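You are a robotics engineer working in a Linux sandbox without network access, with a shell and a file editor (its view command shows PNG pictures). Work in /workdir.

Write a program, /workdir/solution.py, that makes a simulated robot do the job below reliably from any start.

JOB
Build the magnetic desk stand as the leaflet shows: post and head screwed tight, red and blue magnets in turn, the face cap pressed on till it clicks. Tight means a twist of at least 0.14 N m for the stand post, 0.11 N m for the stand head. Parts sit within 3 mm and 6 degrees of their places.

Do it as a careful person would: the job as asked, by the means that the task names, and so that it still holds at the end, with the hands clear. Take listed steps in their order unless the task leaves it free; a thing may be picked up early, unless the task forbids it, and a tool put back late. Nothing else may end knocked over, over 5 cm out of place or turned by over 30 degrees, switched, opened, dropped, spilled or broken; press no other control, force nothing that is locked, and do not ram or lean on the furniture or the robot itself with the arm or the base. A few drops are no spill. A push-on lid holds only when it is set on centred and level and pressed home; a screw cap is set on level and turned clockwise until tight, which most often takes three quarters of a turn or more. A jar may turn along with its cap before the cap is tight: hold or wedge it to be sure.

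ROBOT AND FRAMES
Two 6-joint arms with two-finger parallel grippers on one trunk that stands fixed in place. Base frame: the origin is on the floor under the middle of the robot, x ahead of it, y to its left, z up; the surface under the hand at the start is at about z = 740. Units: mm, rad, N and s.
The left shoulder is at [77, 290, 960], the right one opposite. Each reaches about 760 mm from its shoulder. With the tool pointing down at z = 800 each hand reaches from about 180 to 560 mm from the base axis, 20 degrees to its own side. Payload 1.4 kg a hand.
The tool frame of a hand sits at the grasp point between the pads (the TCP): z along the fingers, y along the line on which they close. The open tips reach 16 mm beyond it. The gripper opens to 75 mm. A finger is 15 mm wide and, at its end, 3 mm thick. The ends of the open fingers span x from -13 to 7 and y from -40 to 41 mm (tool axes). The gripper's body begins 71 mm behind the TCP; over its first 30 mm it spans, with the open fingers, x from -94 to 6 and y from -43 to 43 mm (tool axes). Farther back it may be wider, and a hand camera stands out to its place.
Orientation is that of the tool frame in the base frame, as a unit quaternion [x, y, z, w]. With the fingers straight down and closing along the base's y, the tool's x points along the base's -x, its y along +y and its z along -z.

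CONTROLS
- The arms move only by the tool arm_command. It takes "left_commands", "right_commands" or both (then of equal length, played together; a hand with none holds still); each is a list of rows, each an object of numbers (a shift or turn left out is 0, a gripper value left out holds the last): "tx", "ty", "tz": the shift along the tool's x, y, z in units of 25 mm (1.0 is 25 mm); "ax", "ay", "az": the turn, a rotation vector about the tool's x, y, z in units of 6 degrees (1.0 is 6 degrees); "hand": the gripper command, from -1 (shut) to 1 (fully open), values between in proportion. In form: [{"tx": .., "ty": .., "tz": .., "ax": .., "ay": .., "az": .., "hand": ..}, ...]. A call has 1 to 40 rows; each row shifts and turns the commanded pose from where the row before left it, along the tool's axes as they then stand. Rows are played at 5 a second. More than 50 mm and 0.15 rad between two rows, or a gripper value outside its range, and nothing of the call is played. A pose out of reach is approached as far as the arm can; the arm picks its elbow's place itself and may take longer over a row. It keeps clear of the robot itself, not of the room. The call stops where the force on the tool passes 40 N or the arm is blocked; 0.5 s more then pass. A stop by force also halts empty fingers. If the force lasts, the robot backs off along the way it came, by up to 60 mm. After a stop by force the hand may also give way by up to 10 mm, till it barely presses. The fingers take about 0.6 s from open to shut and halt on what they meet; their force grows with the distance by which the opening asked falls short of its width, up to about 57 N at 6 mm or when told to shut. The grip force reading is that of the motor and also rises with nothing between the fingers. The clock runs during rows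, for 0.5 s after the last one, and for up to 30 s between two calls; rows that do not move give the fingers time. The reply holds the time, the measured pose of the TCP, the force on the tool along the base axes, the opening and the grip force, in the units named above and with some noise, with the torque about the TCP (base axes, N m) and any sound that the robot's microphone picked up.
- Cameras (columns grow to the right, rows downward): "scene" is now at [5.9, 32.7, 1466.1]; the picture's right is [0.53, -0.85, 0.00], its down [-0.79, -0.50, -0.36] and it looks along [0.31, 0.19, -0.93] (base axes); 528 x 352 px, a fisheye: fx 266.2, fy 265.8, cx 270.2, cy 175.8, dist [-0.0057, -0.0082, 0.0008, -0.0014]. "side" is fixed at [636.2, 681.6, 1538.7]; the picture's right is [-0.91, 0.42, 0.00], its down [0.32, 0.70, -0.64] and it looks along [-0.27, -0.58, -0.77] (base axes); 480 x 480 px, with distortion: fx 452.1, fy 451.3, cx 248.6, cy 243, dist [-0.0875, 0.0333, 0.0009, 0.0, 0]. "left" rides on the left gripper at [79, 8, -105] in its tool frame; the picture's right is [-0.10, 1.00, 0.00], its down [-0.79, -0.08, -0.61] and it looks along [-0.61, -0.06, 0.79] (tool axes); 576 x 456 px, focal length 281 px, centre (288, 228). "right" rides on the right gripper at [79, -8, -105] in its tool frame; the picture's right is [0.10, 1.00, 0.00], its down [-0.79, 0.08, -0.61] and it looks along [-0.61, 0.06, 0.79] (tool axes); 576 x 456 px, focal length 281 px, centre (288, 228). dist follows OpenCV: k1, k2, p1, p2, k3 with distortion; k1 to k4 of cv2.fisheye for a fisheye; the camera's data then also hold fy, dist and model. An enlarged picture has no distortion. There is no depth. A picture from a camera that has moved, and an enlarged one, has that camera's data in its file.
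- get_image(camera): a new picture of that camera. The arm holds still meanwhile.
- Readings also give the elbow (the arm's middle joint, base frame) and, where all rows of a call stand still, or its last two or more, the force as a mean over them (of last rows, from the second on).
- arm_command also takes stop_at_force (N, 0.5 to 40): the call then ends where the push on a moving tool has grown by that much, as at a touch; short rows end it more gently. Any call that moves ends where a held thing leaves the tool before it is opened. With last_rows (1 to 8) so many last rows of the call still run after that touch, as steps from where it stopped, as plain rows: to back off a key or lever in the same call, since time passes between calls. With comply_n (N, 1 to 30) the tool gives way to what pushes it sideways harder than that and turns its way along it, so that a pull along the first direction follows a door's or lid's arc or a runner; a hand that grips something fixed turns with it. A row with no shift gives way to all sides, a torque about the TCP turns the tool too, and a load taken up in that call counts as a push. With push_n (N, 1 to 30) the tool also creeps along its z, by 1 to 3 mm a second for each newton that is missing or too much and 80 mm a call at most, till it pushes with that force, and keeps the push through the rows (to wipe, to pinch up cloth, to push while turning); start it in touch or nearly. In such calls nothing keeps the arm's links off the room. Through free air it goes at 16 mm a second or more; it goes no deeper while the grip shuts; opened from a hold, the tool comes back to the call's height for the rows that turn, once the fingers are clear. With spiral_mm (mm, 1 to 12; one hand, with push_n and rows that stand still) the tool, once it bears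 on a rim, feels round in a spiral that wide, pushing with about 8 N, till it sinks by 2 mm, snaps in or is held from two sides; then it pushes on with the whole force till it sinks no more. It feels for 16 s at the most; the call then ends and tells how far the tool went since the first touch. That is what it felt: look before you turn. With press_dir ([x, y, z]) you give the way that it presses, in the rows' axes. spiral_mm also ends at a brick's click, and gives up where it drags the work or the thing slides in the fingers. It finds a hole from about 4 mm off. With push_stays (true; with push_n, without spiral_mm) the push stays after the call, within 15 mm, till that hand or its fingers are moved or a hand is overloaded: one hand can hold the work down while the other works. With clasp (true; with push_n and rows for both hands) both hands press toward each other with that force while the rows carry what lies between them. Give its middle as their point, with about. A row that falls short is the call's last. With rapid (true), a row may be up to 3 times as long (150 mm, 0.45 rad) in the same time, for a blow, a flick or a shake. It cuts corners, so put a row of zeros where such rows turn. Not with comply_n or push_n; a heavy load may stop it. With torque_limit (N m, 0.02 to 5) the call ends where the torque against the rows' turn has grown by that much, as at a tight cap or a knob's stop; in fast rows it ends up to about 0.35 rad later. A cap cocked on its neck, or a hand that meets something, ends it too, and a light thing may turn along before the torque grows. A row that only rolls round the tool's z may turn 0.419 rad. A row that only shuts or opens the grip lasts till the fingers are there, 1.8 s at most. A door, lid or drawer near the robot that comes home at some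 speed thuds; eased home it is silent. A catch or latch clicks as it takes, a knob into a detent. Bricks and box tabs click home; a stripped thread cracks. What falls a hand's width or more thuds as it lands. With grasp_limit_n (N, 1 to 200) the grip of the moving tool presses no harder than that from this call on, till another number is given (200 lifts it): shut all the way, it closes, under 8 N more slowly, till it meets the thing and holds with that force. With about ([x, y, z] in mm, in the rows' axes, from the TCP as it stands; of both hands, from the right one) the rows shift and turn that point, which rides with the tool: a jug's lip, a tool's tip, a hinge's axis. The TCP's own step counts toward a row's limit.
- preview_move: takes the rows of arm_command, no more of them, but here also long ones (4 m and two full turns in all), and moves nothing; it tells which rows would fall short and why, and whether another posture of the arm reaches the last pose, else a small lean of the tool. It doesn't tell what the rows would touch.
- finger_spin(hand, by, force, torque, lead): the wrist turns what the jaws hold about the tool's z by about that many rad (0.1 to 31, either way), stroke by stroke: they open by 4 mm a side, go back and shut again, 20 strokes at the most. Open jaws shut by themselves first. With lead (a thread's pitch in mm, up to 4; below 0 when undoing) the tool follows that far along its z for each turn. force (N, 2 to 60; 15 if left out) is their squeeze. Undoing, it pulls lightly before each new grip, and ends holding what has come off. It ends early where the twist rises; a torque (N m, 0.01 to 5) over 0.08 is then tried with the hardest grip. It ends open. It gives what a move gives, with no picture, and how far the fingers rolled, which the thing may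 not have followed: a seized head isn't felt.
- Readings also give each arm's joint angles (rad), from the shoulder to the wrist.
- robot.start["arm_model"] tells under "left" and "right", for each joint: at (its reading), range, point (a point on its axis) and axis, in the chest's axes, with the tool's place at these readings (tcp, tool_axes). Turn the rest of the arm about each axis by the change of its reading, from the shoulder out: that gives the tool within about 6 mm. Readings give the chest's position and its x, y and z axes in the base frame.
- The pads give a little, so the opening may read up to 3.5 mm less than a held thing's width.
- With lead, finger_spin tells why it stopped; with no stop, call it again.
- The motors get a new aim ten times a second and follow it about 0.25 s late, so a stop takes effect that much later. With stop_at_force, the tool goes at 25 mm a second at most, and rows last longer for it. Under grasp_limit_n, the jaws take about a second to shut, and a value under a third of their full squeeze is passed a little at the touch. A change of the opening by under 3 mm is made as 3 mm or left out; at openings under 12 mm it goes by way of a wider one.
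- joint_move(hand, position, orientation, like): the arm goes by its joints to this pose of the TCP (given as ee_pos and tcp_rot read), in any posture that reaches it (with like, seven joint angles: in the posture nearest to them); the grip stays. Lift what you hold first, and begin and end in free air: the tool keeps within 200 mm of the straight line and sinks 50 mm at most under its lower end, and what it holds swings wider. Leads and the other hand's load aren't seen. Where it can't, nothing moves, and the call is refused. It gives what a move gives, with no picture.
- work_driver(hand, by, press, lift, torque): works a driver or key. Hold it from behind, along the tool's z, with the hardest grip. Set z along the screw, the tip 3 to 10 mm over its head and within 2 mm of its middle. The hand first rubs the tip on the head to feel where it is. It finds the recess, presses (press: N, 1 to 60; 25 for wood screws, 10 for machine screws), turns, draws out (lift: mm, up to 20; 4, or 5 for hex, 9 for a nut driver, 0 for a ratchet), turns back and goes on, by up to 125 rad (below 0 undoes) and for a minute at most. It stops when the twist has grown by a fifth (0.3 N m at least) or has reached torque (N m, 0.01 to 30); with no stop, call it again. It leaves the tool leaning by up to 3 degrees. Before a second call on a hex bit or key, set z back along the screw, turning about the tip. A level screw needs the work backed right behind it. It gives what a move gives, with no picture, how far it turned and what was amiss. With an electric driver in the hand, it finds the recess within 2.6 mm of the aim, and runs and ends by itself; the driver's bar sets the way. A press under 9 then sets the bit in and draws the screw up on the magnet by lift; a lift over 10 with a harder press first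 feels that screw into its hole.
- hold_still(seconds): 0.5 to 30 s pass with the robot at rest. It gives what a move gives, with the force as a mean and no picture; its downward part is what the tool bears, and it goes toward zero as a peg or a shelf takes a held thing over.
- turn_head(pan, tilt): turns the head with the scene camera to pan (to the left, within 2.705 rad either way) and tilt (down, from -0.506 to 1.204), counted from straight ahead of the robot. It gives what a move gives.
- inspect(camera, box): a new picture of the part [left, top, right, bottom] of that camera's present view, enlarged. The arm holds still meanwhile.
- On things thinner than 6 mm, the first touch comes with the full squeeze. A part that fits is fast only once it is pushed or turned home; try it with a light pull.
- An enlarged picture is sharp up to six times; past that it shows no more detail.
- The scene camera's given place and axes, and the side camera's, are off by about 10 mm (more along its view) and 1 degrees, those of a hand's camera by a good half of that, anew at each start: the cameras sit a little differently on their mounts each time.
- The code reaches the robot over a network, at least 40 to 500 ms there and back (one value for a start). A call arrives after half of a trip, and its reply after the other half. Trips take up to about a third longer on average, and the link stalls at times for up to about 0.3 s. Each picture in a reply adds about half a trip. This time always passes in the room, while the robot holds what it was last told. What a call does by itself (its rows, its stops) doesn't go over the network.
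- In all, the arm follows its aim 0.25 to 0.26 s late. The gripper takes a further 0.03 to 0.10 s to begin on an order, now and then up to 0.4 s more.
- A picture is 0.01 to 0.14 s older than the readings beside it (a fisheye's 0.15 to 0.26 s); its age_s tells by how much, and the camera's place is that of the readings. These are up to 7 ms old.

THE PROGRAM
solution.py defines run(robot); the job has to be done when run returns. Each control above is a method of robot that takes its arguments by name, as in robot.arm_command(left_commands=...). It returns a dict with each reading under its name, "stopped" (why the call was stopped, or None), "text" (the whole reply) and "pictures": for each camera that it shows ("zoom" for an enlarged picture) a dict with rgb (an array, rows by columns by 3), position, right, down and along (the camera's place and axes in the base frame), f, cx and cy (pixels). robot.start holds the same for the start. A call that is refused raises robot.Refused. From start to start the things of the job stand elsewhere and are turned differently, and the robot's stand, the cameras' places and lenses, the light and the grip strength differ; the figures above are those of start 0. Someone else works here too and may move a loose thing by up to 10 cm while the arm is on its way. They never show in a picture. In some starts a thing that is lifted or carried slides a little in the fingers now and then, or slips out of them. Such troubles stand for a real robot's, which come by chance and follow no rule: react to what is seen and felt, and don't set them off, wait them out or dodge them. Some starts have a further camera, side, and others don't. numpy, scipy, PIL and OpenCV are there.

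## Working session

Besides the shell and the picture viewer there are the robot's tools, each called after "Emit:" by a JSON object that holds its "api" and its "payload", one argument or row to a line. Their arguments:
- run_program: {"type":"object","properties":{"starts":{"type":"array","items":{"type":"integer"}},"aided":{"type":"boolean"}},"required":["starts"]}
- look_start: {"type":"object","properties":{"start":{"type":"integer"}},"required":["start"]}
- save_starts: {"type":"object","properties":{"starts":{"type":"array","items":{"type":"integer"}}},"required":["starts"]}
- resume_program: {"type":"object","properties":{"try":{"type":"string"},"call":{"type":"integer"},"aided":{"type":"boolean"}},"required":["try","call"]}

Start 0 reads:
t: 0.0
left_ee_pos: [306.7, 125.8, 992.7]
left_tcp_rot: [0.007, 1.0, -0.005, -0.002]
left_wrist_force: [0.0, -0.7, -0.5]
left_moment: [0.01, 0.0, 0.03]
left_gripper_width: 75.1
left_finger_force: 0.0
left_joint angles: [0.536, 0.257, 0.0, 1.485, 1.398, 1.56, 0.522]
left_elbow: [135.0, 256.2, 1215.1]
right_ee_pos: [296.9, -152.0, 998.8]
right_tcp_rot: [-0.004, 1.0, 0.003, -0.003]
right_wrist_force: [0.8, -0.3, -0.7]
right_moment: [0.02, 0.05, -0.01]
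right_gripper_width: 75.1
right_finger_force: 0.0
right_joint angles: [0.48, 0.18, 0.0, 1.557, 1.408, 1.56, 0.473]
right_elbow: [119.0, -269.0, 1220.0]
chest position: [0.0, 0.1, 960.1]
chest axes: [[1.0, 0.0, 0.0], [0.0, 1.0, 0.0], [0.0, 0.0, 1.0]]
head pan, tilt: [0.562, 1.201]
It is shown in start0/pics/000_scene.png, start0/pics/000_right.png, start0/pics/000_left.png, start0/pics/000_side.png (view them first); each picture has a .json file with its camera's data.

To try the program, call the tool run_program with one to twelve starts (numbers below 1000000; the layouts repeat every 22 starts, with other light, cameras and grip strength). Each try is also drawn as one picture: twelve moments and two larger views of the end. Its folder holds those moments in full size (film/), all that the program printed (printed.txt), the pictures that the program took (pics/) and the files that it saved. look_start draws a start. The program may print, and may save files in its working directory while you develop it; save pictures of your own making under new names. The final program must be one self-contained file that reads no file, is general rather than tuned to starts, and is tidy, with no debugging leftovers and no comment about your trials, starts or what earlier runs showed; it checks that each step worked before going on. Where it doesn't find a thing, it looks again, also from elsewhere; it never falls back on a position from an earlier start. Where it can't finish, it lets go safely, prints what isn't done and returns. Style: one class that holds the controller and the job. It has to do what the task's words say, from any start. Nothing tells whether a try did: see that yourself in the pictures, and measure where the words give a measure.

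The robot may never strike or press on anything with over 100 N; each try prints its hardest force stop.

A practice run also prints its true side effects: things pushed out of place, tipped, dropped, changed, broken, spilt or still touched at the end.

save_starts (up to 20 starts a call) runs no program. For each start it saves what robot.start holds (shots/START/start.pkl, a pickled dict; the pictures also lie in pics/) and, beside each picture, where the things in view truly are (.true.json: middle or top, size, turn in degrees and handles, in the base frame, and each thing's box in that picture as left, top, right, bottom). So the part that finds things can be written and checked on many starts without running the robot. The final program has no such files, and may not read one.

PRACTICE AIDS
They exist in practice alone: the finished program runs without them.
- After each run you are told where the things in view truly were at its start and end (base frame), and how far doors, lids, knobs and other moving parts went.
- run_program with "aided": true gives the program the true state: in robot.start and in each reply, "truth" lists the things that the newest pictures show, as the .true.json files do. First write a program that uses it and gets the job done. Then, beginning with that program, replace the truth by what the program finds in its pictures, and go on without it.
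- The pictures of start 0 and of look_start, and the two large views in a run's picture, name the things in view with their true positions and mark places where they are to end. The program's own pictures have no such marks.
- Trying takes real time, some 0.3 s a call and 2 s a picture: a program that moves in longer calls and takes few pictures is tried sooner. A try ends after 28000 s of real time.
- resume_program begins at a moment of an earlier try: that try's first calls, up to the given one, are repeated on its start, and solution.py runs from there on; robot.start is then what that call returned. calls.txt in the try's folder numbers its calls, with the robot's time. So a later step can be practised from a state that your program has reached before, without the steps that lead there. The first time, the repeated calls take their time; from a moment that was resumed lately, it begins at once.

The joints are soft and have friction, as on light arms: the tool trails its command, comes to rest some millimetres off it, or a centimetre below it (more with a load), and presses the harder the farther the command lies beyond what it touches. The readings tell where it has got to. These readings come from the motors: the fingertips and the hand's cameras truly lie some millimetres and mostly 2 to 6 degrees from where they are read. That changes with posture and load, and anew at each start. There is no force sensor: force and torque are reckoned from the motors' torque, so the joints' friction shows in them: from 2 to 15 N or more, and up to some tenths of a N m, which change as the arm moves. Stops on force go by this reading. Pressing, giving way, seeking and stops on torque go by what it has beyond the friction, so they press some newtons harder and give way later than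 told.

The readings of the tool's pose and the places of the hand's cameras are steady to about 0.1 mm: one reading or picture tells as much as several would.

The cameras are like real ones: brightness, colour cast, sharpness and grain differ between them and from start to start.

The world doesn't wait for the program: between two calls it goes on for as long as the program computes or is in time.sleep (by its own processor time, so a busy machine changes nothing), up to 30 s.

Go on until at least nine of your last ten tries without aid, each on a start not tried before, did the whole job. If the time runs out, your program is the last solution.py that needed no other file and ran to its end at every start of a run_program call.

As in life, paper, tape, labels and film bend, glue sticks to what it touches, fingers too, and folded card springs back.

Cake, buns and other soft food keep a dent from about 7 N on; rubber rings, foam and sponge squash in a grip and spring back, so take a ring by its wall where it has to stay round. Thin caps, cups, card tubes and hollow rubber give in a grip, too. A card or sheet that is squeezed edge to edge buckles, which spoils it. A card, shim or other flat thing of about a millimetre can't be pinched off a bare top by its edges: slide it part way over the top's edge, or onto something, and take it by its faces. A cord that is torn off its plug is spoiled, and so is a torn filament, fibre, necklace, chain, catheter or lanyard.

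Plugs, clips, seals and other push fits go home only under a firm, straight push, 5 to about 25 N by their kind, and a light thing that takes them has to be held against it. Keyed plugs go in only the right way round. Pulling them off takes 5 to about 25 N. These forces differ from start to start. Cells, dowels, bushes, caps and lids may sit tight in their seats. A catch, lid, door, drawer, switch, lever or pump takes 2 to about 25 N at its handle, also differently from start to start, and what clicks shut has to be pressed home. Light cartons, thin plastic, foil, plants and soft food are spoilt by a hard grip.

```bash
cd /workdir; ls -laR . | head -50; nproc; free -g; python3 -c "import numpy, scipy, cv2, PIL; print(numpy.__version__, scipy.__version__, cv2.__version__, PIL.__version__)"; python3 --version
```

```text
.:
total 16
drwxr-xr-x  4 agent agent 4096 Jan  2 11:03 .
drwxr-xr-x 22 root  root  4096 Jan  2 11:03 ..
drwxr-xr-x  2 agent agent 4096 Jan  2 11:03 pics
drwxr-xr-x  3 agent agent 4096 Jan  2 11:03 start0

./pics:
total 8
drwxr-xr-x 2 agent agent 4096 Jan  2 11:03 .
drwxr-xr-x 4 agent agent 4096 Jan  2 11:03 ..

./start0:
total 12
drwxr-xr-x 3 agent agent 4096 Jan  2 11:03 .
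drwxr-xr-x 4 agent agent 4096 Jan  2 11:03 ..
drwxr-xr-x 2 agent agent 4096 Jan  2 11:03 pics

./start0/pics:
total 1328
drwxr-xr-x 2 agent agent   4096 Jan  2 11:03 .
drwxr-xr-x 3 agent agent   4096 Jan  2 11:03 ..
-rw-r--r-- 1 agent agent    198 Jan  1  1970 000_left.json
-rw-r--r-- 1 agent agent 360658 Jan  1  1970 000_left.png
-rw-r--r-- 1 agent agent    197 Jan  1  1970 000_right.json
-rw-r--r-- 1 agent agent 337962 Jan  1  1970 000_right.png
-rw-r--r-- 1 agent agent    270 Jan  1  1970 000_scene.json
-rw-r--r-- 1 agent agent 302612 Jan  1  1970 000_scene.png
-rw-r--r-- 1 agent agent    271 Jan  1  1970 000_side.json
-rw-r--r-- 1 agent agent 326255 Jan  1  1970 000_side.png
2
               total        used        free      shared  buff/cache   available
Mem:               3           0           3           0           0           3
Swap:              0           0           0
2.3.5 1.16.1 4.12.0 12.3.0
Python 3.13.15
```

View /workdir/start0/pics/000_scene.png

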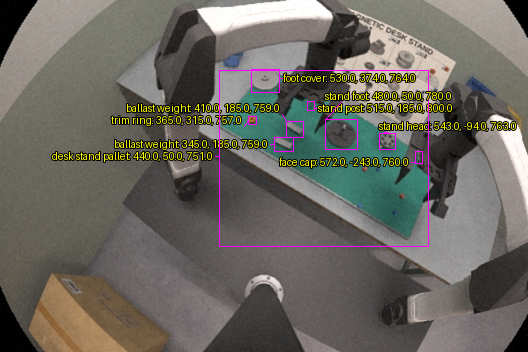

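View /workdir/start0/pics/000_right.png

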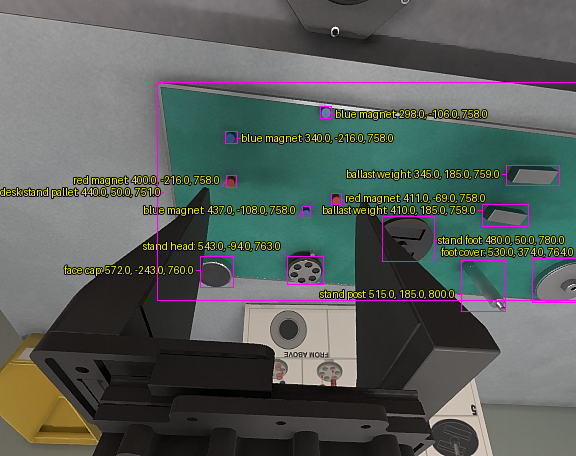

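View /workdir/start0/pics/000_left.png

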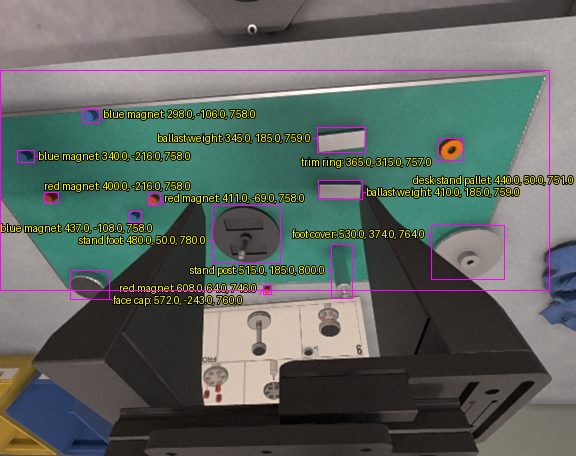

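View /workdir/start0/pics/000_side.png

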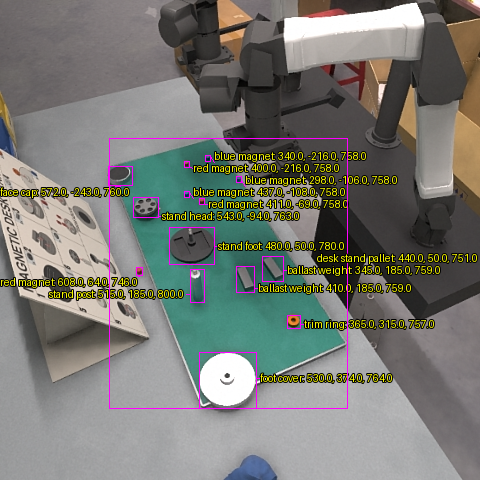

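Emit:
{"api": "save_starts", "payload": {
  "starts": [0,1,2,3,4,5,6,7,8,9,10,11,12,13,14,15,16,17,18,19]
}}

```text
shots/0: start.pkl, pics/000_scene.true.json, pics/000_right.true.json, pics/000_left.true.json, pics/000_side.true.json
shots/1: start.pkl, pics/000_scene.true.json, pics/000_right.true.json, pics/000_left.true.json, pics/000_side.true.json
shots/2: start.pkl, pics/000_scene.true.json, pics/000_right.true.json, pics/000_left.true.json, pics/000_side.true.json
shots/3: start.pkl, pics/000_scene.true.json, pics/000_right.true.json, pics/000_left.true.json, pics/000_side.true.json
shots/4: start.pkl, pics/000_scene.true.json, pics/000_right.true.json, pics/000_left.true.json, pics/000_side.true.json
shots/5: start.pkl, pics/000_scene.true.json, pics/000_right.true.json, pics/000_left.true.json, pics/000_side.true.json
shots/6: start.pkl, pics/000_scene.true.json, pics/000_right.true.json, pics/000_left.true.json, pics/000_side.true.json
shots/7: start.pkl, pics/000_scene.true.json, pics/000_right.true.json, pics/000_left.true.json, pics/000_side.true.json
shots/8: start.pkl, pics/000_scene.true.json, pics/000_right.true.json, pics/000_left.true.json, pics/000_side.true.json
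shots/9: start.pkl, pics/000_scene.true.json, pics/000_right.true.json, pics/000_left.true.json, pics/000_side.true.json
shots/10: start.pkl, pics/000_scene.true.json, pics/000_right.true.json, pics/000_left.true.json, pics/000_side.true.json
shots/11: start.pkl, pics/000_scene.true.json, pics/000_right.true.json, pics/000_left.true.json, pics/000_side.true.json
shots/12: start.pkl, pics/000_scene.true.json, pics/000_right.true.json, pics/000_left.true.json, pics/000_side.true.json
shots/13: start.pkl, pics/000_scene.true.json, pics/000_right.true.json, pics/000_left.true.json, pics/000_side.true.json
shots/14: start.pkl, pics/000_scene.true.json, pics/000_right.true.json, pics/000_left.true.json, pics/000_side.true.json
shots/15: start.pkl, pics/000_scene.true.json, pics/000_right.true.json, pics/000_left.true.json, pics/000_side.true.json
shots/16: start.pkl, pics/000_scene.true.json, pics/000_right.true.json, pics/000_left.true.json, pics/000_side.true.json
shots/17: start.pkl, pics/000_scene.true.json, pics/000_right.true.json, pics/000_left.true.json, pics/000_side.true.json
shots/18: start.pkl, pics/000_scene.true.json, pics/000_right.true.json, pics/000_left.true.json, pics/000_side.true.json
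shots/19: start.pkl, pics/000_scene.true.json, pics/000_right.true.json, pics/000_left.true.json, pics/000_side.true.json
```

```bash
cd /workdir; cat start0/pics/*.json
```

```text
{"position": [228.6, 136.2, 1098.2], "right": [0.1141, 0.9935, -0.0114], "down": [0.7881, -0.0835, 0.6099], "along": [0.6049, -0.0785, -0.7925], "f": 281.0, "cx": 288.0, "cy": 228.0, "age_s": 0.016}{"position": [219.0, -160.9, 1104.6], "right": [-0.1028, 0.9946, 0.0081], "down": [0.7914, 0.0769, 0.6065], "along": [0.6026, 0.0688, -0.7951], "f": 281.0, "cx": 288.0, "cy": 228.0, "age_s": 0.025}{"position": [5.9, 32.7, 1466.1], "right": [0.5329, -0.8462, 0.0], "down": [-0.7887, -0.4967, -0.3624], "along": [0.3066, 0.1931, -0.932], "f": 266.2, "cx": 270.2, "cy": 175.8, "fy": 265.8, "dist": [-0.0057, -0.0082, 0.0008, -0.0014], "model": "fisheye", "age_s": 0.231}{"position": [636.2, 681.6, 1538.7], "right": [-0.9081, 0.4187, 0.0], "down": [0.3219, 0.6982, -0.6394], "along": [-0.2677, -0.5807, -0.7688], "f": 452.1, "cx": 248.6, "cy": 243.0, "fy": 451.3, "dist": [-0.0875, 0.0333, 0.0009, 0.0, 0], "model": "radial", "age_s": 0.031}
```

```bash
cd /workdir; ls shots/0 shots/0/pics; cat shots/0/pics/000_scene.true.json; echo; python3 -c "
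import pickle
d=pickle.load(open('shots/0/start.pkl','rb'))
for k,v in d.items():
    if k=='pictures':
        for c,p in v.items(): print(c,{a:(b.shape if hasattr(b,'shape') else b) for a,b in p.items()})
    else: print(k,':',v)
"
```

```text
shots/0:
pics
start.pkl

shots/0/pics:
000_left.json
000_left.png
000_left.true.json
000_right.json
000_right.png
000_right.true.json
000_scene.json
000_scene.png
000_scene.true.json
000_side.json
000_side.png
000_side.true.json
{"time_s": 0.0, "things": [{"name": "ballast weight", "centre": [345.0, 185.0, 759.0], "size": [54.0, 20.0, 15.0], "yaw": -87.0, "tilt": 0, "foot_top_z": [752.0, 767.0], "box": [274, 137, 293, 151]}, {"name": "ballast weight", "centre": [410.0, 185.0, 759.0], "size": [54.0, 20.0, 15.0], "yaw": -94.0, "tilt": 0, "foot_top_z": [752.0, 767.0], "box": [286, 121, 303, 137]}, {"name": "foot cover", "centre": [530.0, 374.0, 764.0], "size": [100.0, 100.0, 25.0], "yaw": -153.0, "tilt": 0, "foot_top_z": [752.0, 777.0], "box": [251, 69, 279, 92]}, {"name": "trim ring", "centre": [365.0, 315.0, 757.0], "size": [24.0, 24.0, 10.0], "yaw": -90.0, "tilt": 0, "foot_top_z": [752.0, 762.0], "box": [248, 116, 256, 124]}, {"name": "red magnet", "centre": [608.0, 64.0, 746.0], "size": [12.0, 12.0, 12.0], "yaw": 130.0, "tilt": 0, "foot_top_z": [740.0, 752.0]}, {"name": "blue magnet", "centre": [437.0, -108.0, 758.0], "size": [12.0, 12.0, 12.0], "yaw": 151.0, "tilt": 0, "foot_top_z": [752.0, 764.0]}, {"name": "red magnet", "centre": [411.0, -69.0, 758.0], "size": [12.0, 12.0, 12.0], "yaw": 22.0, "tilt": 0, "foot_top_z": [752.0, 764.0]}, {"name": "blue magnet", "centre": [298.0, -106.0, 758.0], "size": [12.0, 12.0, 12.0], "yaw": -91.0, "tilt": 0, "foot_top_z": [752.0, 764.0]}, {"name": "red magnet", "centre": [400.0, -216.0, 758.0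], "size": [12.0, 12.0, 12.0], "yaw": -90.0, "tilt": 0, "foot_top_z": [752.0, 764.0]}, {"name": "blue magnet", "centre": [340.0, -216.0, 758.0], "size": [12.0, 12.0, 12.0], "yaw": -90.0, "tilt": 0, "foot_top_z": [752.0, 764.0]}, {"name": "stand post", "centre": [515.0, 185.0, 800.0], "size": [20.0, 20.0, 96.0], "yaw": -90.0, "tilt": 0, "foot_top_z": [752.0, 848.0], "box": [307, 101, 314, 110]}, {"name": "stand head", "centre": [543.0, -94.0, 763.0], "size": [59.0, 59.0, 23.0], "yaw": 141.0, "tilt": 0, "foot_top_z": [752.0, 775.0], "box": [379, 133, 395, 149]}, {"name": "face cap", "centre": [572.0, -243.0, 760.0], "size": [59.0, 59.0, 16.0], "yaw": -43.0, "tilt": 0, "foot_top_z": [752.0, 768.0], "box": [415, 151, 422, 163]}, {"name": "desk stand pallet", "centre": [440.0, 50.0, 751.0], "size": [700.0, 300.0, 23.0], "yaw": -90.0, "tilt": 0, "foot_top_z": [740.0, 763.0], "box": [219, 70, 428, 246]}, {"name": "stand foot", "centre": [480.0, 50.0, 780.0], "size": [100.0, 100.0, 56.0], "yaw": -90.0, "tilt": 0, "foot_top_z": [752.0, 808.0], "box": [325, 119, 357, 149]}]}
stopped : None
text : t: 0.0
left_ee_pos: [306.7, 125.8, 992.7]
left_tcp_rot: [0.007, 1.0, -0.005, -0.002]
left_wrist_force: [0.0, -0.7, -0.5]
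left_moment: [0.01, 0.0, 0.03]
left_gripper_width: 75.1
left_finger_force: 0.0
left_joint angles: [0.536, 0.257, 0.0, 1.485, 1.398, 1.56, 0.522]
left_elbow: [135.0, 256.2, 1215.1]
right_ee_pos: [296.9, -152.0, 998.8]
right_tcp_rot: [-0.004, 1.0, 0.003, -0.003]
right_wrist_force: [0.8, -0.3, -0.7]
right_moment: [0.02, 0.05, -0.01]
right_gripper_width: 75.1
right_finger_force: 0.0
right_joint angles: [0.48, 0.18, 0.0, 1.557, 1.408, 1.56, 0.473]
right_elbow: [119.0, -269.0, 1220.0]
chest position: [0.0, 0.1, 960.1]
chest axes: [[1.0, 0.0, 0.0], [0.0, 1.0, 0.0], [0.0, 0.0, 1.0]]
head pan, tilt: [0.562, 1.201]
t : 0.0
left_ee_pos : [306.7, 125.8, 992.7]
left_tcp_rot : [0.007, 1.0, -0.005, -0.002]
left_wrist_force : [0.0, -0.7, -0.5]
left_moment : [0.01, 0.0, 0.03]
left_gripper_width : 75.1
left_finger_force : 0.0
left_joint angles : [0.536, 0.257, 0.0, 1.485, 1.398, 1.56, 0.522]
left_elbow : [135.0, 256.2, 1215.1]
right_ee_pos : [296.9, -152.0, 998.8]
right_tcp_rot : [-0.004, 1.0, 0.003, -0.003]
right_wrist_force : [0.8, -0.3, -0.7]
right_moment : [0.02, 0.05, -0.01]
right_gripper_width : 75.1
right_finger_force : 0.0
right_joint angles : [0.48, 0.18, 0.0, 1.557, 1.408, 1.56, 0.473]
right_elbow : [119.0, -269.0, 1220.0]
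chest position : [0.0, 0.1, 960.1]
chest axes : [[1.0, 0.0, 0.0], [0.0, 1.0, 0.0], [0.0, 0.0, 1.0]]
head pan, tilt : [0.562, 1.201]
scene {'position': (3,), 'right': (3,), 'down': (3,), 'along': (3,), 'f': 266.2, 'cx': 270.2, 'cy': 175.8, 'fy': 265.8, 'dist': (4,), 'model': 'fisheye', 'age_s': 0.231, 'rgb': (352, 528, 3)}
right {'position': (3,), 'right': (3,), 'down': (3,), 'along': (3,), 'f': 281.0, 'cx': 288.0, 'cy': 228.0, 'age_s': 0.025, 'rgb': (456, 576, 3)}
left {'position': (3,), 'right': (3,), 'down': (3,), 'along': (3,), 'f': 281.0, 'cx': 288.0, 'cy': 228.0, 'age_s': 0.016, 'rgb': (456, 576, 3)}
side {'position': (3,), 'right': (3,), 'down': (3,), 'along': (3,), 'f': 452.1, 'cx': 248.6, 'cy': 243.0, 'fy': 451.3, 'dist': (5,), 'model': 'radial', 'age_s': 0.031, 'rgb': (480, 480, 3)}
arm_model : {'left': {'at': [0.53634, 0.25674, 0.0, 1.48493, 1.39749, 1.55945, 0.52185], 'range': [[-2.58309, 3.01942], [-1.53589, 2.05949], [0.0, 0.0], [0.03491, 3.05433], [-1.53589, 1.53589], [0.03491, 3.10669], [-2.05949, 2.05949]], 'point': [[60.0, 300.0, -40.9], [77.2, 289.8, 0.0], [77.2, 289.8, 0.0], [134.8, 255.5, 255.3], [351.1, 126.9, 272.8], [385.2, 106.7, 198.9], [351.2, 126.5, 163.5]], 'axis': [[0.0, 0.0, -1.0], [0.511, 0.8596, 0.0], [0.0, 0.0, 0.0], [0.511, 0.8596, 0.0], [0.511, 0.8596, 0.0], [0.8596, -0.511, 0.0025], [0.0036, 0.011, 0.9999]], 'slides': [False, False, False, False, False, False, False], 'tcp': [306.7, 125.7, 32.7], 'tool_axes': [[-0.9999, 0.0146, 0.0035], [0.0145, 0.9998, -0.0111], [-0.0036, -0.011, -0.9999]]}, 'right': {'at': [0.48049, 0.17907, 0.0, 1.55736, 1.40831, 1.56067, 0.47298], 'range': [[-2.58309, 3.01942], [-1.53589, 2.05949], [0.0, 0.0], [0.03491, 3.05433], [-1.53589, 1.53589], [0.03491, 3.10669], [-2.05949, 2.05949]], 'point': [[60.0, -300.0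, -40.9], [77.7, -290.7, 0.0], [77.7, -290.7, 0.0], [119.4, -269.0, 259.8], [342.5, -152.7, 278.5], [377.3, -134.6, 204.4], [342.0, -152.6, 169.2]], 'axis': [[0.0, 0.0, 1.0], [-0.4622, 0.8868, 0.0], [0.0, 0.0, 0.0], [-0.4622, 0.8868, 0.0], [-0.4622, 0.8868, 0.0], [-0.8868, -0.4622, 0.0032], [-0.0075, 0.0075, -0.9999]], 'slides': [False, False, False, False, False, False, False], 'tcp': [297.0, -151.9, 38.6], 'tool_axes': [[-0.9999, -0.0075, 0.0075], [-0.0075, 0.9999, 0.0076], [-0.0075, 0.0075, -0.9999]]}}
```

Emit:
{"api": "save_starts", "payload": {
  "starts": [20,21,22,23]
}}

```text
shots/20: start.pkl, pics/000_scene.true.json, pics/000_right.true.json, pics/000_left.true.json, pics/000_side.true.json
shots/21: start.pkl, pics/000_scene.true.json, pics/000_right.true.json, pics/000_left.true.json, pics/000_side.true.json
shots/22: start.pkl, pics/000_scene.true.json, pics/000_right.true.json, pics/000_left.true.json, pics/000_side.true.json
shots/23: start.pkl, pics/000_scene.true.json, pics/000_right.true.json, pics/000_left.true.json, pics/000_side.true.json
```

```bash
cd /workdir; python3 -c "
import json,glob,os
for s in range(24):
    th={}
    for f in glob.glob(f'shots/{s}/pics/*.true.json'):
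        for t in json.load(open(f))['things']:
            th[(t['name'],tuple(t['centre']))]=t
    print('--',s,[os.path.basename(f)[4:-10] for f in glob.glob(f'shots/{s}/pics/*.true.json')])
    print('; '.join(f\"{t['name']} {[int(x) for x in t['centre']]} {int(t['yaw'])}\"+(f\" T{t['tilt']}\" if t['tilt'] else '')+(f\" {[int(x) for x in t['size']]}\" if s<3 else '') for k,t in sorted(th.items())))
"
```

```text
-- 0 ['side', 'scene', 'right', 'left']
ballast weight [345, 185, 759] -87 [54, 20, 15]; ballast weight [410, 185, 759] -94 [54, 20, 15]; blue magnet [298, -106, 758] -91 [12, 12, 12]; blue magnet [340, -216, 758] -90 [12, 12, 12]; blue magnet [437, -108, 758] 151 [12, 12, 12]; desk stand pallet [440, 50, 751] -90 [700, 300, 23]; face cap [572, -243, 760] -43 [59, 59, 16]; foot cover [530, 374, 764] -153 [100, 100, 25]; red magnet [400, -216, 758] -90 [12, 12, 12]; red magnet [411, -69, 758] 22 [12, 12, 12]; red magnet [608, 64, 746] 130 [12, 12, 12]; stand foot [480, 50, 780] -90 [100, 100, 56]; stand head [543, -94, 763] 141 [59, 59, 23]; stand post [515, 185, 800] -90 [20, 20, 96]; trim ring [365, 315, 757] -90 [24, 24, 10]
-- 1 ['side', 'scene', 'right', 'left']
ballast weight [345, 235, 759] -87 [54, 20, 15]; ballast weight [410, 235, 759] -94 [54, 20, 15]; blue magnet [340, -166, 758] -90 [12, 12, 12]; blue magnet [433, -108, 758] 5 [12, 12, 12]; blue magnet [478, -124, 758] -85 [12, 12, 12]; desk stand pallet [440, 100, 751] -90 [700, 300, 23]; face cap [565, -218, 760] 143 [59, 59, 16]; foot cover [512, 409, 764] 100 [100, 100, 25]; red magnet [337, -135, 758] -90 [12, 12, 12]; red magnet [400, -166, 758] -90 [12, 12, 12]; red magnet [556, 24, 758] 118 [12, 12, 12]; stand foot [480, 100, 780] -90 [100, 100, 56]; stand head [541, -53, 763] -108 [59, 59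, 23]; stand post [515, 235, 800] -90 [20, 20, 96]; trim ring [365, 365, 757] -90 [24, 24, 10]
-- 2 ['side', 'scene', 'right', 'left']
ballast weight [295, 235, 759] -87 [54, 20, 15]; ballast weight [360, 235, 759] -94 [54, 20, 15]; blue magnet [247, 145, 758] -106 [12, 12, 12]; blue magnet [261, 15, 758] -84 [12, 12, 12]; blue magnet [290, -166, 758] -90 [12, 12, 12]; desk stand leaflet [708, 95, 873] -84 [420, 193, 265]; desk stand pallet [390, 100, 751] -90 [700, 300, 23]; face cap [465, -165, 760] -90 [59, 59, 16]; foot cover [409, 428, 764] -118 [100, 100, 25]; red magnet [299, -120, 758] -17 [12, 12, 12]; red magnet [350, -166, 758] -90 [12, 12, 12]; red magnet [442, 176, 758] 128 [12, 12, 12]; stand foot [430, 100, 780] -90 [100, 100, 56]; stand head [221, 80, 755] 62 T37 [59, 59, 23]; stand post [465, 235, 800] -90 [20, 20, 96]; trim ring [315, 365, 757] -90 [24, 24, 10]
-- 3 ['side', 'scene', 'right', 'left']
ballast weight [345, 135, 759] -87; ballast weight [410, 135, 759] -94; blue magnet [335, 34, 758] 154; blue magnet [340, -266, 758] -90; blue magnet [431, -132, 758] 158; desk stand pallet [440, 0, 751] -90; face cap [547, -291, 760] -90; foot cover [478, 293, 764] 71; red magnet [400, -266, 758] -90; red magnet [508, -72, 758] -45; red magnet [585, 34, 758] 152; stand foot [480, 0, 780] -90; stand head [486, -217, 763] 93; stand post [515, 135, 800] -90; trim ring [365, 265, 757] -90
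-- 4 ['side', 'scene', 'right', 'left']
ballast weight [345, 185, 759] -87; ballast weight [410, 185, 759] -94; blue magnet [340, -216, 758] -90; blue magnet [370, -103, 758] -26; blue magnet [555, 2, 758] -70; desk stand leaflet [723, 96, 873] -95; desk stand pallet [440, 50, 751] -90; face cap [538, -225, 760] -5; foot cover [458, 350, 764] -5; red magnet [301, -2, 758] 76; red magnet [400, -216, 758] -90; red magnet [584, 68, 758] -68; stand foot [480, 50, 780] -90; stand head [549, -128, 763] 178; stand post [515, 185, 800] -90; trim ring [365, 315, 757] -90
-- 5 ['side', 'scene', 'right', 'left']
ballast weight [295, 185, 759] -87; ballast weight [360, 185, 759] -94; blue magnet [265, 57, 758] -18; blue magnet [290, -216, 758] -90; blue magnet [532, -125, 758] -122; desk stand leaflet [683, 129, 873] -82; desk stand pallet [390, 50, 751] -90; face cap [465, -215, 760] -90; foot cover [457, 408, 763] -142 T13; red magnet [226, 136, 746] 94 T90; red magnet [241, -132, 758] 79; red magnet [350, -216, 758] -90; stand foot [430, 50, 780] -90; stand head [429, -102, 763] -43; stand post [465, 185, 800] -90; trim ring [315, 315, 757] -90
-- 6 ['side', 'scene', 'right', 'left']
ballast weight [445, 235, 759] -87; ballast weight [510, 235, 759] -94; blue magnet [384, 44, 746] 88 T90; blue magnet [440, -166, 758] -90; blue magnet [675, -92, 758] 127; desk stand pallet [540, 100, 751] -90; face cap [711, -191, 755] 77 T14; foot cover [569, 453, 764] 141 T14; red magnet [380, 156, 746] 88 T90; red magnet [457, -37, 758] 111; red magnet [500, -166, 758] -90; stand foot [580, 100, 780] -90; stand head [595, -24, 763] 178; stand post [615, 235, 800] -90; trim ring [465, 365, 757] -90
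-- 7 ['side', 'scene', 'right', 'left']
ballast weight [345, 185, 759] -87; ballast weight [410, 185, 759] -94; blue magnet [306, 39, 758] -81; blue magnet [340, -216, 758] -90; blue magnet [374, -201, 758] 92; desk stand pallet [440, 50, 751] -90; face cap [567, -246, 760] 119; foot cover [513, 380, 764] 39; red magnet [299, -129, 758] 13; red magnet [400, -216, 758] -90; red magnet [550, -2, 758] -79; stand foot [480, 50, 780] -90; stand head [471, -168, 763] 36; stand post [515, 185, 800] -90; trim ring [365, 315, 757] -90
-- 8 ['side', 'scene', 'right', 'left']
ballast weight [295, 285, 759] -87; ballast weight [360, 285, 759] -94; blue magnet [290, -116, 758] -90; blue magnet [295, 131, 758] -137; blue magnet [347, -32, 758] -16; desk stand leaflet [689, 240, 873] -95; desk stand pallet [390, 150, 751] -90; face cap [553, -158, 756] 153 T17; foot cover [415, 457, 764] 61; red magnet [266, 8, 758] 21; red magnet [350, -116, 758] -90; red magnet [537, -30, 758] -101; stand foot [430, 150, 780] -90; stand head [437, -68, 763] 129; stand post [465, 285, 800] -90; trim ring [315, 415, 757] -90
-- 9 ['side', 'scene', 'right', 'left']
ballast weight [295, 185, 759] -87; ballast weight [360, 185, 759] -94; blue magnet [247, -102, 758] 154; blue magnet [290, -216, 758] -90; blue magnet [367, -122, 758] 5; desk stand leaflet [684, 69, 873] -94; desk stand pallet [390, 50, 751] -90; face cap [520, -218, 760] -85; foot cover [418, 368, 764] 38; red magnet [350, -216, 758] -90; red magnet [466, -35, 758] 15; red magnet [496, -70, 758] -85; stand foot [430, 50, 780] -90; stand head [429, -126, 763] -51; stand post [465, 185, 800] -90; trim ring [315, 315, 757] -90
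-- 10 ['side', 'scene', 'right', 'left']
ballast weight [245, 185, 759] -87; ballast weight [310, 185, 759] -94; blue magnet [205, 17, 758] -81; blue magnet [240, -216, 758] -90; blue magnet [489, -204, 758] 163; desk stand leaflet [644, 102, 873] -94; desk stand pallet [340, 50, 751] -90; face cap [415, -215, 760] -90; foot cover [423, 368, 764] -14; red magnet [226, -29, 758] -85; red magnet [300, -216, 758] -90; red magnet [472, 30, 758] 131; stand foot [380, 50, 780] -90; stand head [430, -98, 763] -95; stand post [415, 185, 800] -90; trim ring [265, 315, 757] -90
-- 11 ['side', 'scene', 'right', 'left']
ballast weight [295, 135, 759] -87; ballast weight [360, 135, 759] -94; blue magnet [290, -266, 758] -90; blue magnet [343, -133, 758] 144; blue magnet [397, -246, 758] -23; desk stand pallet [390, 0, 751] -90; face cap [551, -278, 757] 41 T18; foot cover [455, 265, 764] -90; red magnet [259, -195, 758] 69; red magnet [295, 63, 758] 163; red magnet [350, -266, 758] -90; stand foot [430, 0, 780] -90; stand head [258, -105, 763] 119; stand post [465, 135, 800] -90; trim ring [315, 265, 757] -90
-- 12 ['side', 'scene', 'right', 'left']
ballast weight [395, 135, 759] -87; ballast weight [460, 135, 759] -94; blue magnet [330, 15, 746] -90 T90; blue magnet [386, -229, 758] 179; blue magnet [390, -266, 758] -90; desk stand pallet [490, 0, 751] -90; face cap [656, -264, 756] 26 T16; foot cover [583, 346, 764] 68; red magnet [356, -179, 758] -164; red magnet [435, -234, 758] 127; red magnet [450, -266, 758] -90; stand foot [530, 0, 780] -90; stand head [531, -188, 763] -167; stand post [565, 135, 800] -90; trim ring [415, 265, 757] -90
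-- 13 ['side', 'scene', 'right', 'left']
ballast weight [395, 235, 759] -87; ballast weight [460, 235, 759] -94; blue magnet [390, -166, 758] -90; blue magnet [486, -58, 758] 108; blue magnet [657, 29, 746] -169; desk stand pallet [490, 100, 751] -90; face cap [588, -209, 760] -140; foot cover [534, 410, 764] 35; red magnet [450, -166, 758] -90; red magnet [613, -61, 758] -75; red magnet [626, -32, 758] 173; stand foot [530, 100, 780] -90; stand head [389, -94, 763] -161; stand post [565, 235, 800] -90; trim ring [415, 365, 757] -90
-- 14 ['side', 'scene', 'right', 'left']
ballast weight [295, 135, 759] -87; ballast weight [360, 135, 759] -94; blue magnet [226, -58, 746] 89 T90; blue magnet [290, -266, 758] -90; blue magnet [570, -237, 746] -83; desk stand leaflet [693, 26, 873] -99; desk stand pallet [390, 0, 751] -90; face cap [513, -315, 760] 124; foot cover [444, 309, 764] 135; red magnet [318, -147, 758] 61; red magnet [350, -266, 758] -90; red magnet [539, -224, 758] 158; stand foot [430, 0, 780] -90; stand head [422, -144, 763] -18; stand post [465, 135, 800] -90; trim ring [315, 265, 757] -90
-- 15 ['side', 'scene', 'right', 'left']
ballast weight [295, 135, 759] -87; ballast weight [360, 135, 759] -94; blue magnet [228, -200, 746] 85 T90; blue magnet [290, -266, 758] -90; blue magnet [314, -159, 758] -175; desk stand pallet [390, 0, 751] -90; face cap [509, -290, 760] -62; foot cover [412, 326, 764] -166; red magnet [350, -266, 758] -90; red magnet [537, -35, 758] 176; red magnet [560, 76, 746] -64; stand foot [430, 0, 780] -90; stand head [455, -176, 763] -23; stand post [465, 135, 800] -90; trim ring [315, 265, 757] -90
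-- 16 ['side', 'scene', 'right', 'left']
ballast weight [245, 135, 759] -87; ballast weight [310, 135, 759] -94; blue magnet [240, -266, 758] -90; blue magnet [326, -248, 758] 17; blue magnet [479, -48, 758] -162; desk stand leaflet [638, 128, 873] -94; desk stand pallet [340, 0, 751] -90; face cap [461, -299, 760] -174; foot cover [389, 311, 764] -31; red magnet [222, -95, 758] 101; red magnet [300, -266, 758] -90; red magnet [347, -133, 758] 59; stand foot [380, 0, 780] -90; stand head [446, -104, 763] 77; stand post [415, 135, 800] -90; trim ring [265, 265, 757] -90
-- 17 ['side', 'scene', 'right', 'left']
ballast weight [295, 235, 759] -87; ballast weight [360, 235, 759] -94; blue magnet [242, 162, 758] 110; blue magnet [290, -166, 758] -90; blue magnet [298, -35, 758] -172; desk stand leaflet [701, 38, 873] -95; desk stand pallet [390, 100, 751] -90; face cap [484, -172, 760] -54; foot cover [409, 425, 764] 5; red magnet [350, -166, 758] -90; red magnet [405, -80, 758] -45; red magnet [563, -53, 746] 141 T180; stand foot [430, 100, 780] -90; stand head [465, -35, 763] -90; stand post [465, 235, 800] -90; trim ring [315, 365, 757] -90
-- 18 ['side', 'scene', 'right', 'left']Traceback (most recent call last):
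  File "<string>", line 9, in <module>
    print('; '.join(f"{t['name']} {[int(x) for x in t['centre']]} {int(t['yaw'])}"+(f" T{t['tilt']}" if t['tilt'] else '')+(f" {[int(x) for x in t['size']]}" if s<3 else '') for k,t in sorted(th.items())))
          ~~~~~~~~~^^^^^^^^^^^^^^^^^^^^^^^^^^^^^^^^^^^^^^^^^^^^^^^^^^^^^^^^^^^^^^^^^^^^^^^^^^^^^^^^^^^^^^^^^^^^^^^^^^^^^^^^^^^^^^^^^^^^^^^^^^^^^^^^^^^^^^^^^^^^^^^^^^^^^^^^^^^^^^^^^^^^^^^^^^^^^^^^^^^^^^^^^
  File "<string>", line 9, in <genexpr>
    print('; '.join(f"{t['name']} {[int(x) for x in t['centre']]} {int(t['yaw'])}"+(f" T{t['tilt']}" if t['tilt'] else '')+(f" {[int(x) for x in t['size']]}" if s<3 else '') for k,t in sorted(th.items())))
                                                                       ~^^^^^^^
KeyError: 'yaw'
```

```bash
cd /workdir; mkdir -p v; python3 -c "
from PIL import Image
W=Image.new('RGB',(528*4,352*3))
for i in range(12):
    W.paste(Image.open(f'shots/{i}/pics/000_scene.png').convert('RGB'),((i%4)*528,(i//4)*352))
W.save('v/m.png')
"
```

```text
(no output)
```

View /workdir/v/m.png

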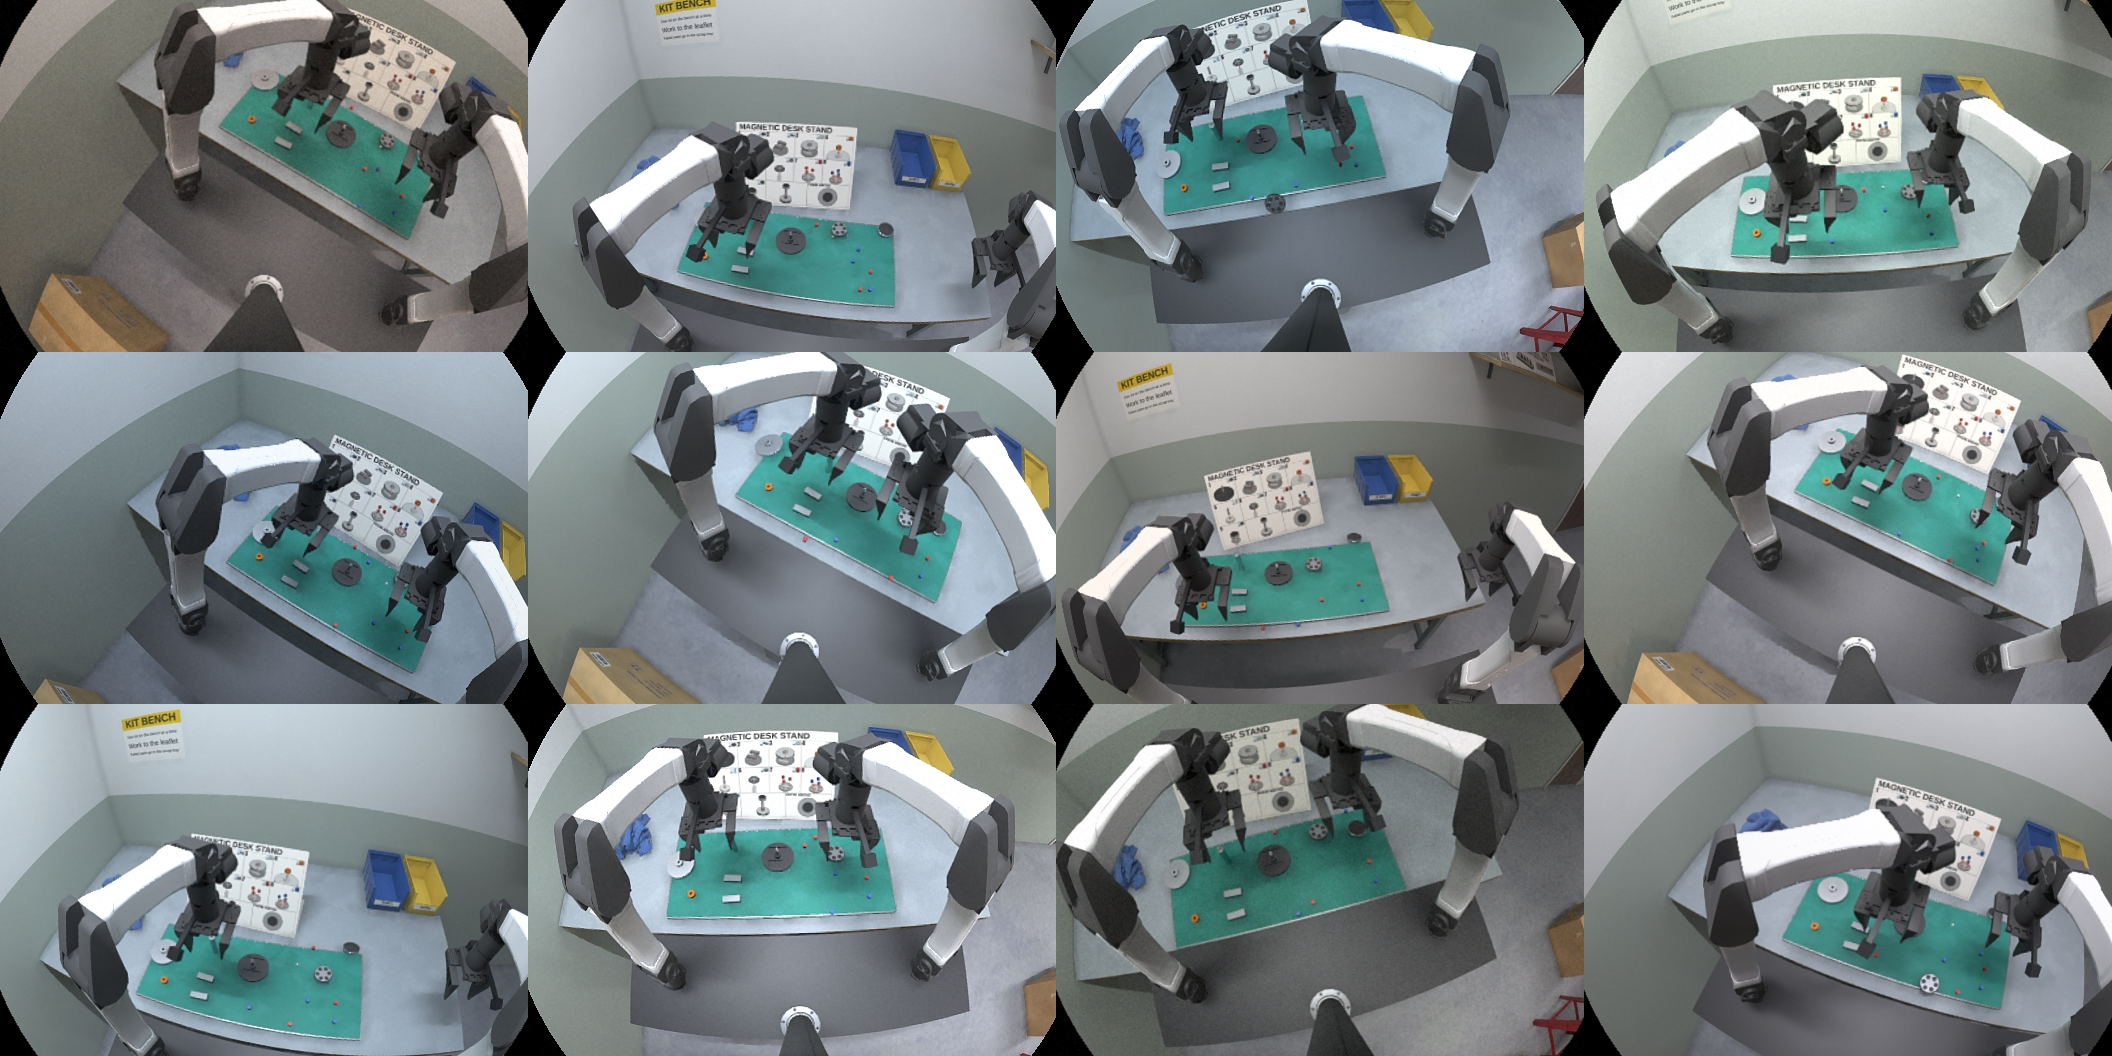

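```bash
cd /workdir; mkdir -p tools; cat > tools/truth.py <<'E'
import json,glob,os
def truth(s):
    th={}
    for f in glob.glob(f'/workdir/shots/{s}/pics/*.true.json'):
        for t in json.load(open(f))['things']:
            th[(t['name'],tuple(t.get('centre',t.get('top',[0]))))]=t
    return [t for k,t in sorted(th.items())]
E
python3 -c "
import sys; sys.path.insert(0,'tools')
from truth import truth
for s in range(17,24):
    print('--',s)
    print('; '.join(f\"{t['name']} {[int(x) for x in t['centre']]} {int(t['yaw'])}\"+(f\" T{t['tilt']}\" if t['tilt'] else '') if 'yaw' in t else str(t) for t in truth(s)))
"
cat > solution.py <<'E'
import numpy as np
def run(robot):
    r=robot.turn_head(pan=0.1,tilt=0.75)
    print(r['text']); print(r.keys())
    r=robot.get_image(camera='scene')
    print(r['text'])
    r=robot.inspect(camera='scene',box=[170,60,370,220])
    print(r['text']); print({k:v for k,v in r['pictures']['zoom'].items() if k!='rgb'}, r['pictures']['zoom']['rgb'].shape)
    r=robot.inspect(camera='scene',box=[220,100,320,200])
    print({k:v for k,v in r['pictures']['zoom'].items() if k!='rgb'}, r['pictures']['zoom']['rgb'].shape)
    print([x for x in dir(robot) if not x.startswith('_')])
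    print(robot.start.get('truth'))
E
```

```text
-- 17
ballast weight [295, 235, 759] -87; ballast weight [360, 235, 759] -94; blue magnet [242, 162, 758] 110; blue magnet [290, -166, 758] -90; blue magnet [298, -35, 758] -172; desk stand leaflet [701, 38, 873] -95; desk stand pallet [390, 100, 751] -90; face cap [484, -172, 760] -54; foot cover [409, 425, 764] 5; red magnet [350, -166, 758] -90; red magnet [405, -80, 758] -45; red magnet [563, -53, 746] 141 T180; stand foot [430, 100, 780] -90; stand head [465, -35, 763] -90; stand post [465, 235, 800] -90; trim ring [315, 365, 757] -90
-- 18
ballast weight [295, 135, 759] -87; ballast weight [360, 135, 759] -94; blue magnet [243, -149, 758] 64; blue magnet [290, -266, 758] -90; blue magnet [522, 63, 758] -13; {'name': 'blue t-shirt', 'centre': [556.0, 603.0, 784.0], 'corners': [[467.0, 674.0, 743.0], [490.0, 458.0, 747.0], [665.0, 532.0, 750.0], [620.0, 679.0, 802.0]], 'top_z': 884.0, 'own_corners': [[463.0, 595.0, 743.0], [567.0, 621.0, 742.0], [476.0, 478.0, 752.0], [488.0, 662.0, 741.0]], 'lies_open': 0.12, 'neck': [666.0, 572.0, 744.0], 'box': [330, 227, 527, 333]}; desk stand pallet [390, 0, 751] -90; face cap [500, -302, 760] 121; foot cover [435, 303, 764] -15; red magnet [324, -184, 758] 61; red magnet [350, -266, 758] -90; red magnet [411, -179, 758] 72; stand foot [430, 0, 780] -90; stand head [527, -174, 763] -68; stand post [465, 135, 800] -90; trim ring [315, 265, 757] -90
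-- 19
ballast weight [345, 235, 759] -87; ballast weight [410, 235, 759] -94; blue magnet [304, 82, 758] 86; blue magnet [340, -166, 758] -90; blue magnet [380, -59, 758] 40; desk stand pallet [440, 100, 751] -90; face cap [538, -205, 760] 61; foot cover [527, 412, 764] 5; red magnet [295, 2, 758] 144; red magnet [400, -166, 758] -90; red magnet [583, -66, 758] 171; stand foot [480, 100, 780] -90; stand head [484, -110, 763] -133; stand post [515, 235, 800] -90; trim ring [365, 365, 757] -90
-- 20
ballast weight [395, 135, 759] -87; ballast weight [460, 135, 759] -94; blue magnet [359, -30, 758] -148; blue magnet [390, -266, 758] -90; blue magnet [627, -116, 758] -15; desk stand pallet [490, 0, 751] -90; face cap [600, -313, 760] -65; foot cover [520, 355, 764] -154 T13; red magnet [393, -25, 758] 156; red magnet [450, -266, 758] -90; red magnet [614, -4, 758] -123; stand foot [530, 0, 780] -90; stand head [476, -133, 763] 68; stand post [565, 135, 800] -90; trim ring [415, 265, 757] -90
-- 21
ballast weight [395, 85, 759] -87; ballast weight [460, 85, 759] -94; blue magnet [390, -316, 758] -90; blue magnet [487, -201, 758] 139; blue magnet [552, -130, 758] 76; {'name': 'blue t-shirt', 'centre': [657.0, 553.0, 784.0], 'corners': [[568.0, 624.0, 743.0], [591.0, 408.0, 747.0], [766.0, 481.0, 750.0], [720.0, 628.0, 802.0]], 'top_z': 884.0, 'own_corners': [[563.0, 545.0, 743.0], [667.0, 571.0, 742.0], [576.0, 428.0, 752.0], [589.0, 612.0, 741.0]], 'lies_open': 0.12, 'neck': [766.0, 521.0, 744.0], 'box': [284, 268, 376, 333]}; desk stand pallet [490, -50, 751] -90; face cap [565, -315, 760] -90; foot cover [546, 289, 764] 12; red magnet [348, -168, 758] 98; red magnet [395, -115, 758] -49; red magnet [450, -316, 758] -90; stand foot [530, -50, 780] -90; stand head [374, -49,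 763] 178; stand post [565, 85, 800] -90; trim ring [415, 215, 757] -90
-- 22
ballast weight [345, 185, 759] -87; ballast weight [410, 185, 759] -94; blue magnet [298, -106, 758] -91; blue magnet [340, -216, 758] -90; blue magnet [437, -108, 758] 151; desk stand pallet [440, 50, 751] -90; face cap [572, -243, 760] -43; foot cover [530, 374, 764] -153; red magnet [400, -216, 758] -90; red magnet [411, -69, 758] 22; red magnet [608, 64, 746] 130; stand foot [480, 50, 780] -90; stand head [543, -94, 763] 141; stand post [515, 185, 800] -90; trim ring [365, 315, 757] -90
-- 23
ballast weight [345, 235, 759] -87; ballast weight [410, 235, 759] -94; blue magnet [340, -166, 758] -90; blue magnet [433, -108, 758] 5; blue magnet [478, -124, 758] -85; desk stand leaflet [727, 130, 873] -85; desk stand pallet [440, 100, 751] -90; face cap [565, -218, 760] 143; foot cover [512, 409, 764] 100; red magnet [337, -135, 758] -90; red magnet [400, -166, 758] -90; red magnet [556, 24, 758] 118; stand foot [480, 100, 780] -90; stand head [541, -53, 763] -108; stand post [515, 235, 800] -90; trim ring [365, 365, 757] -90
```

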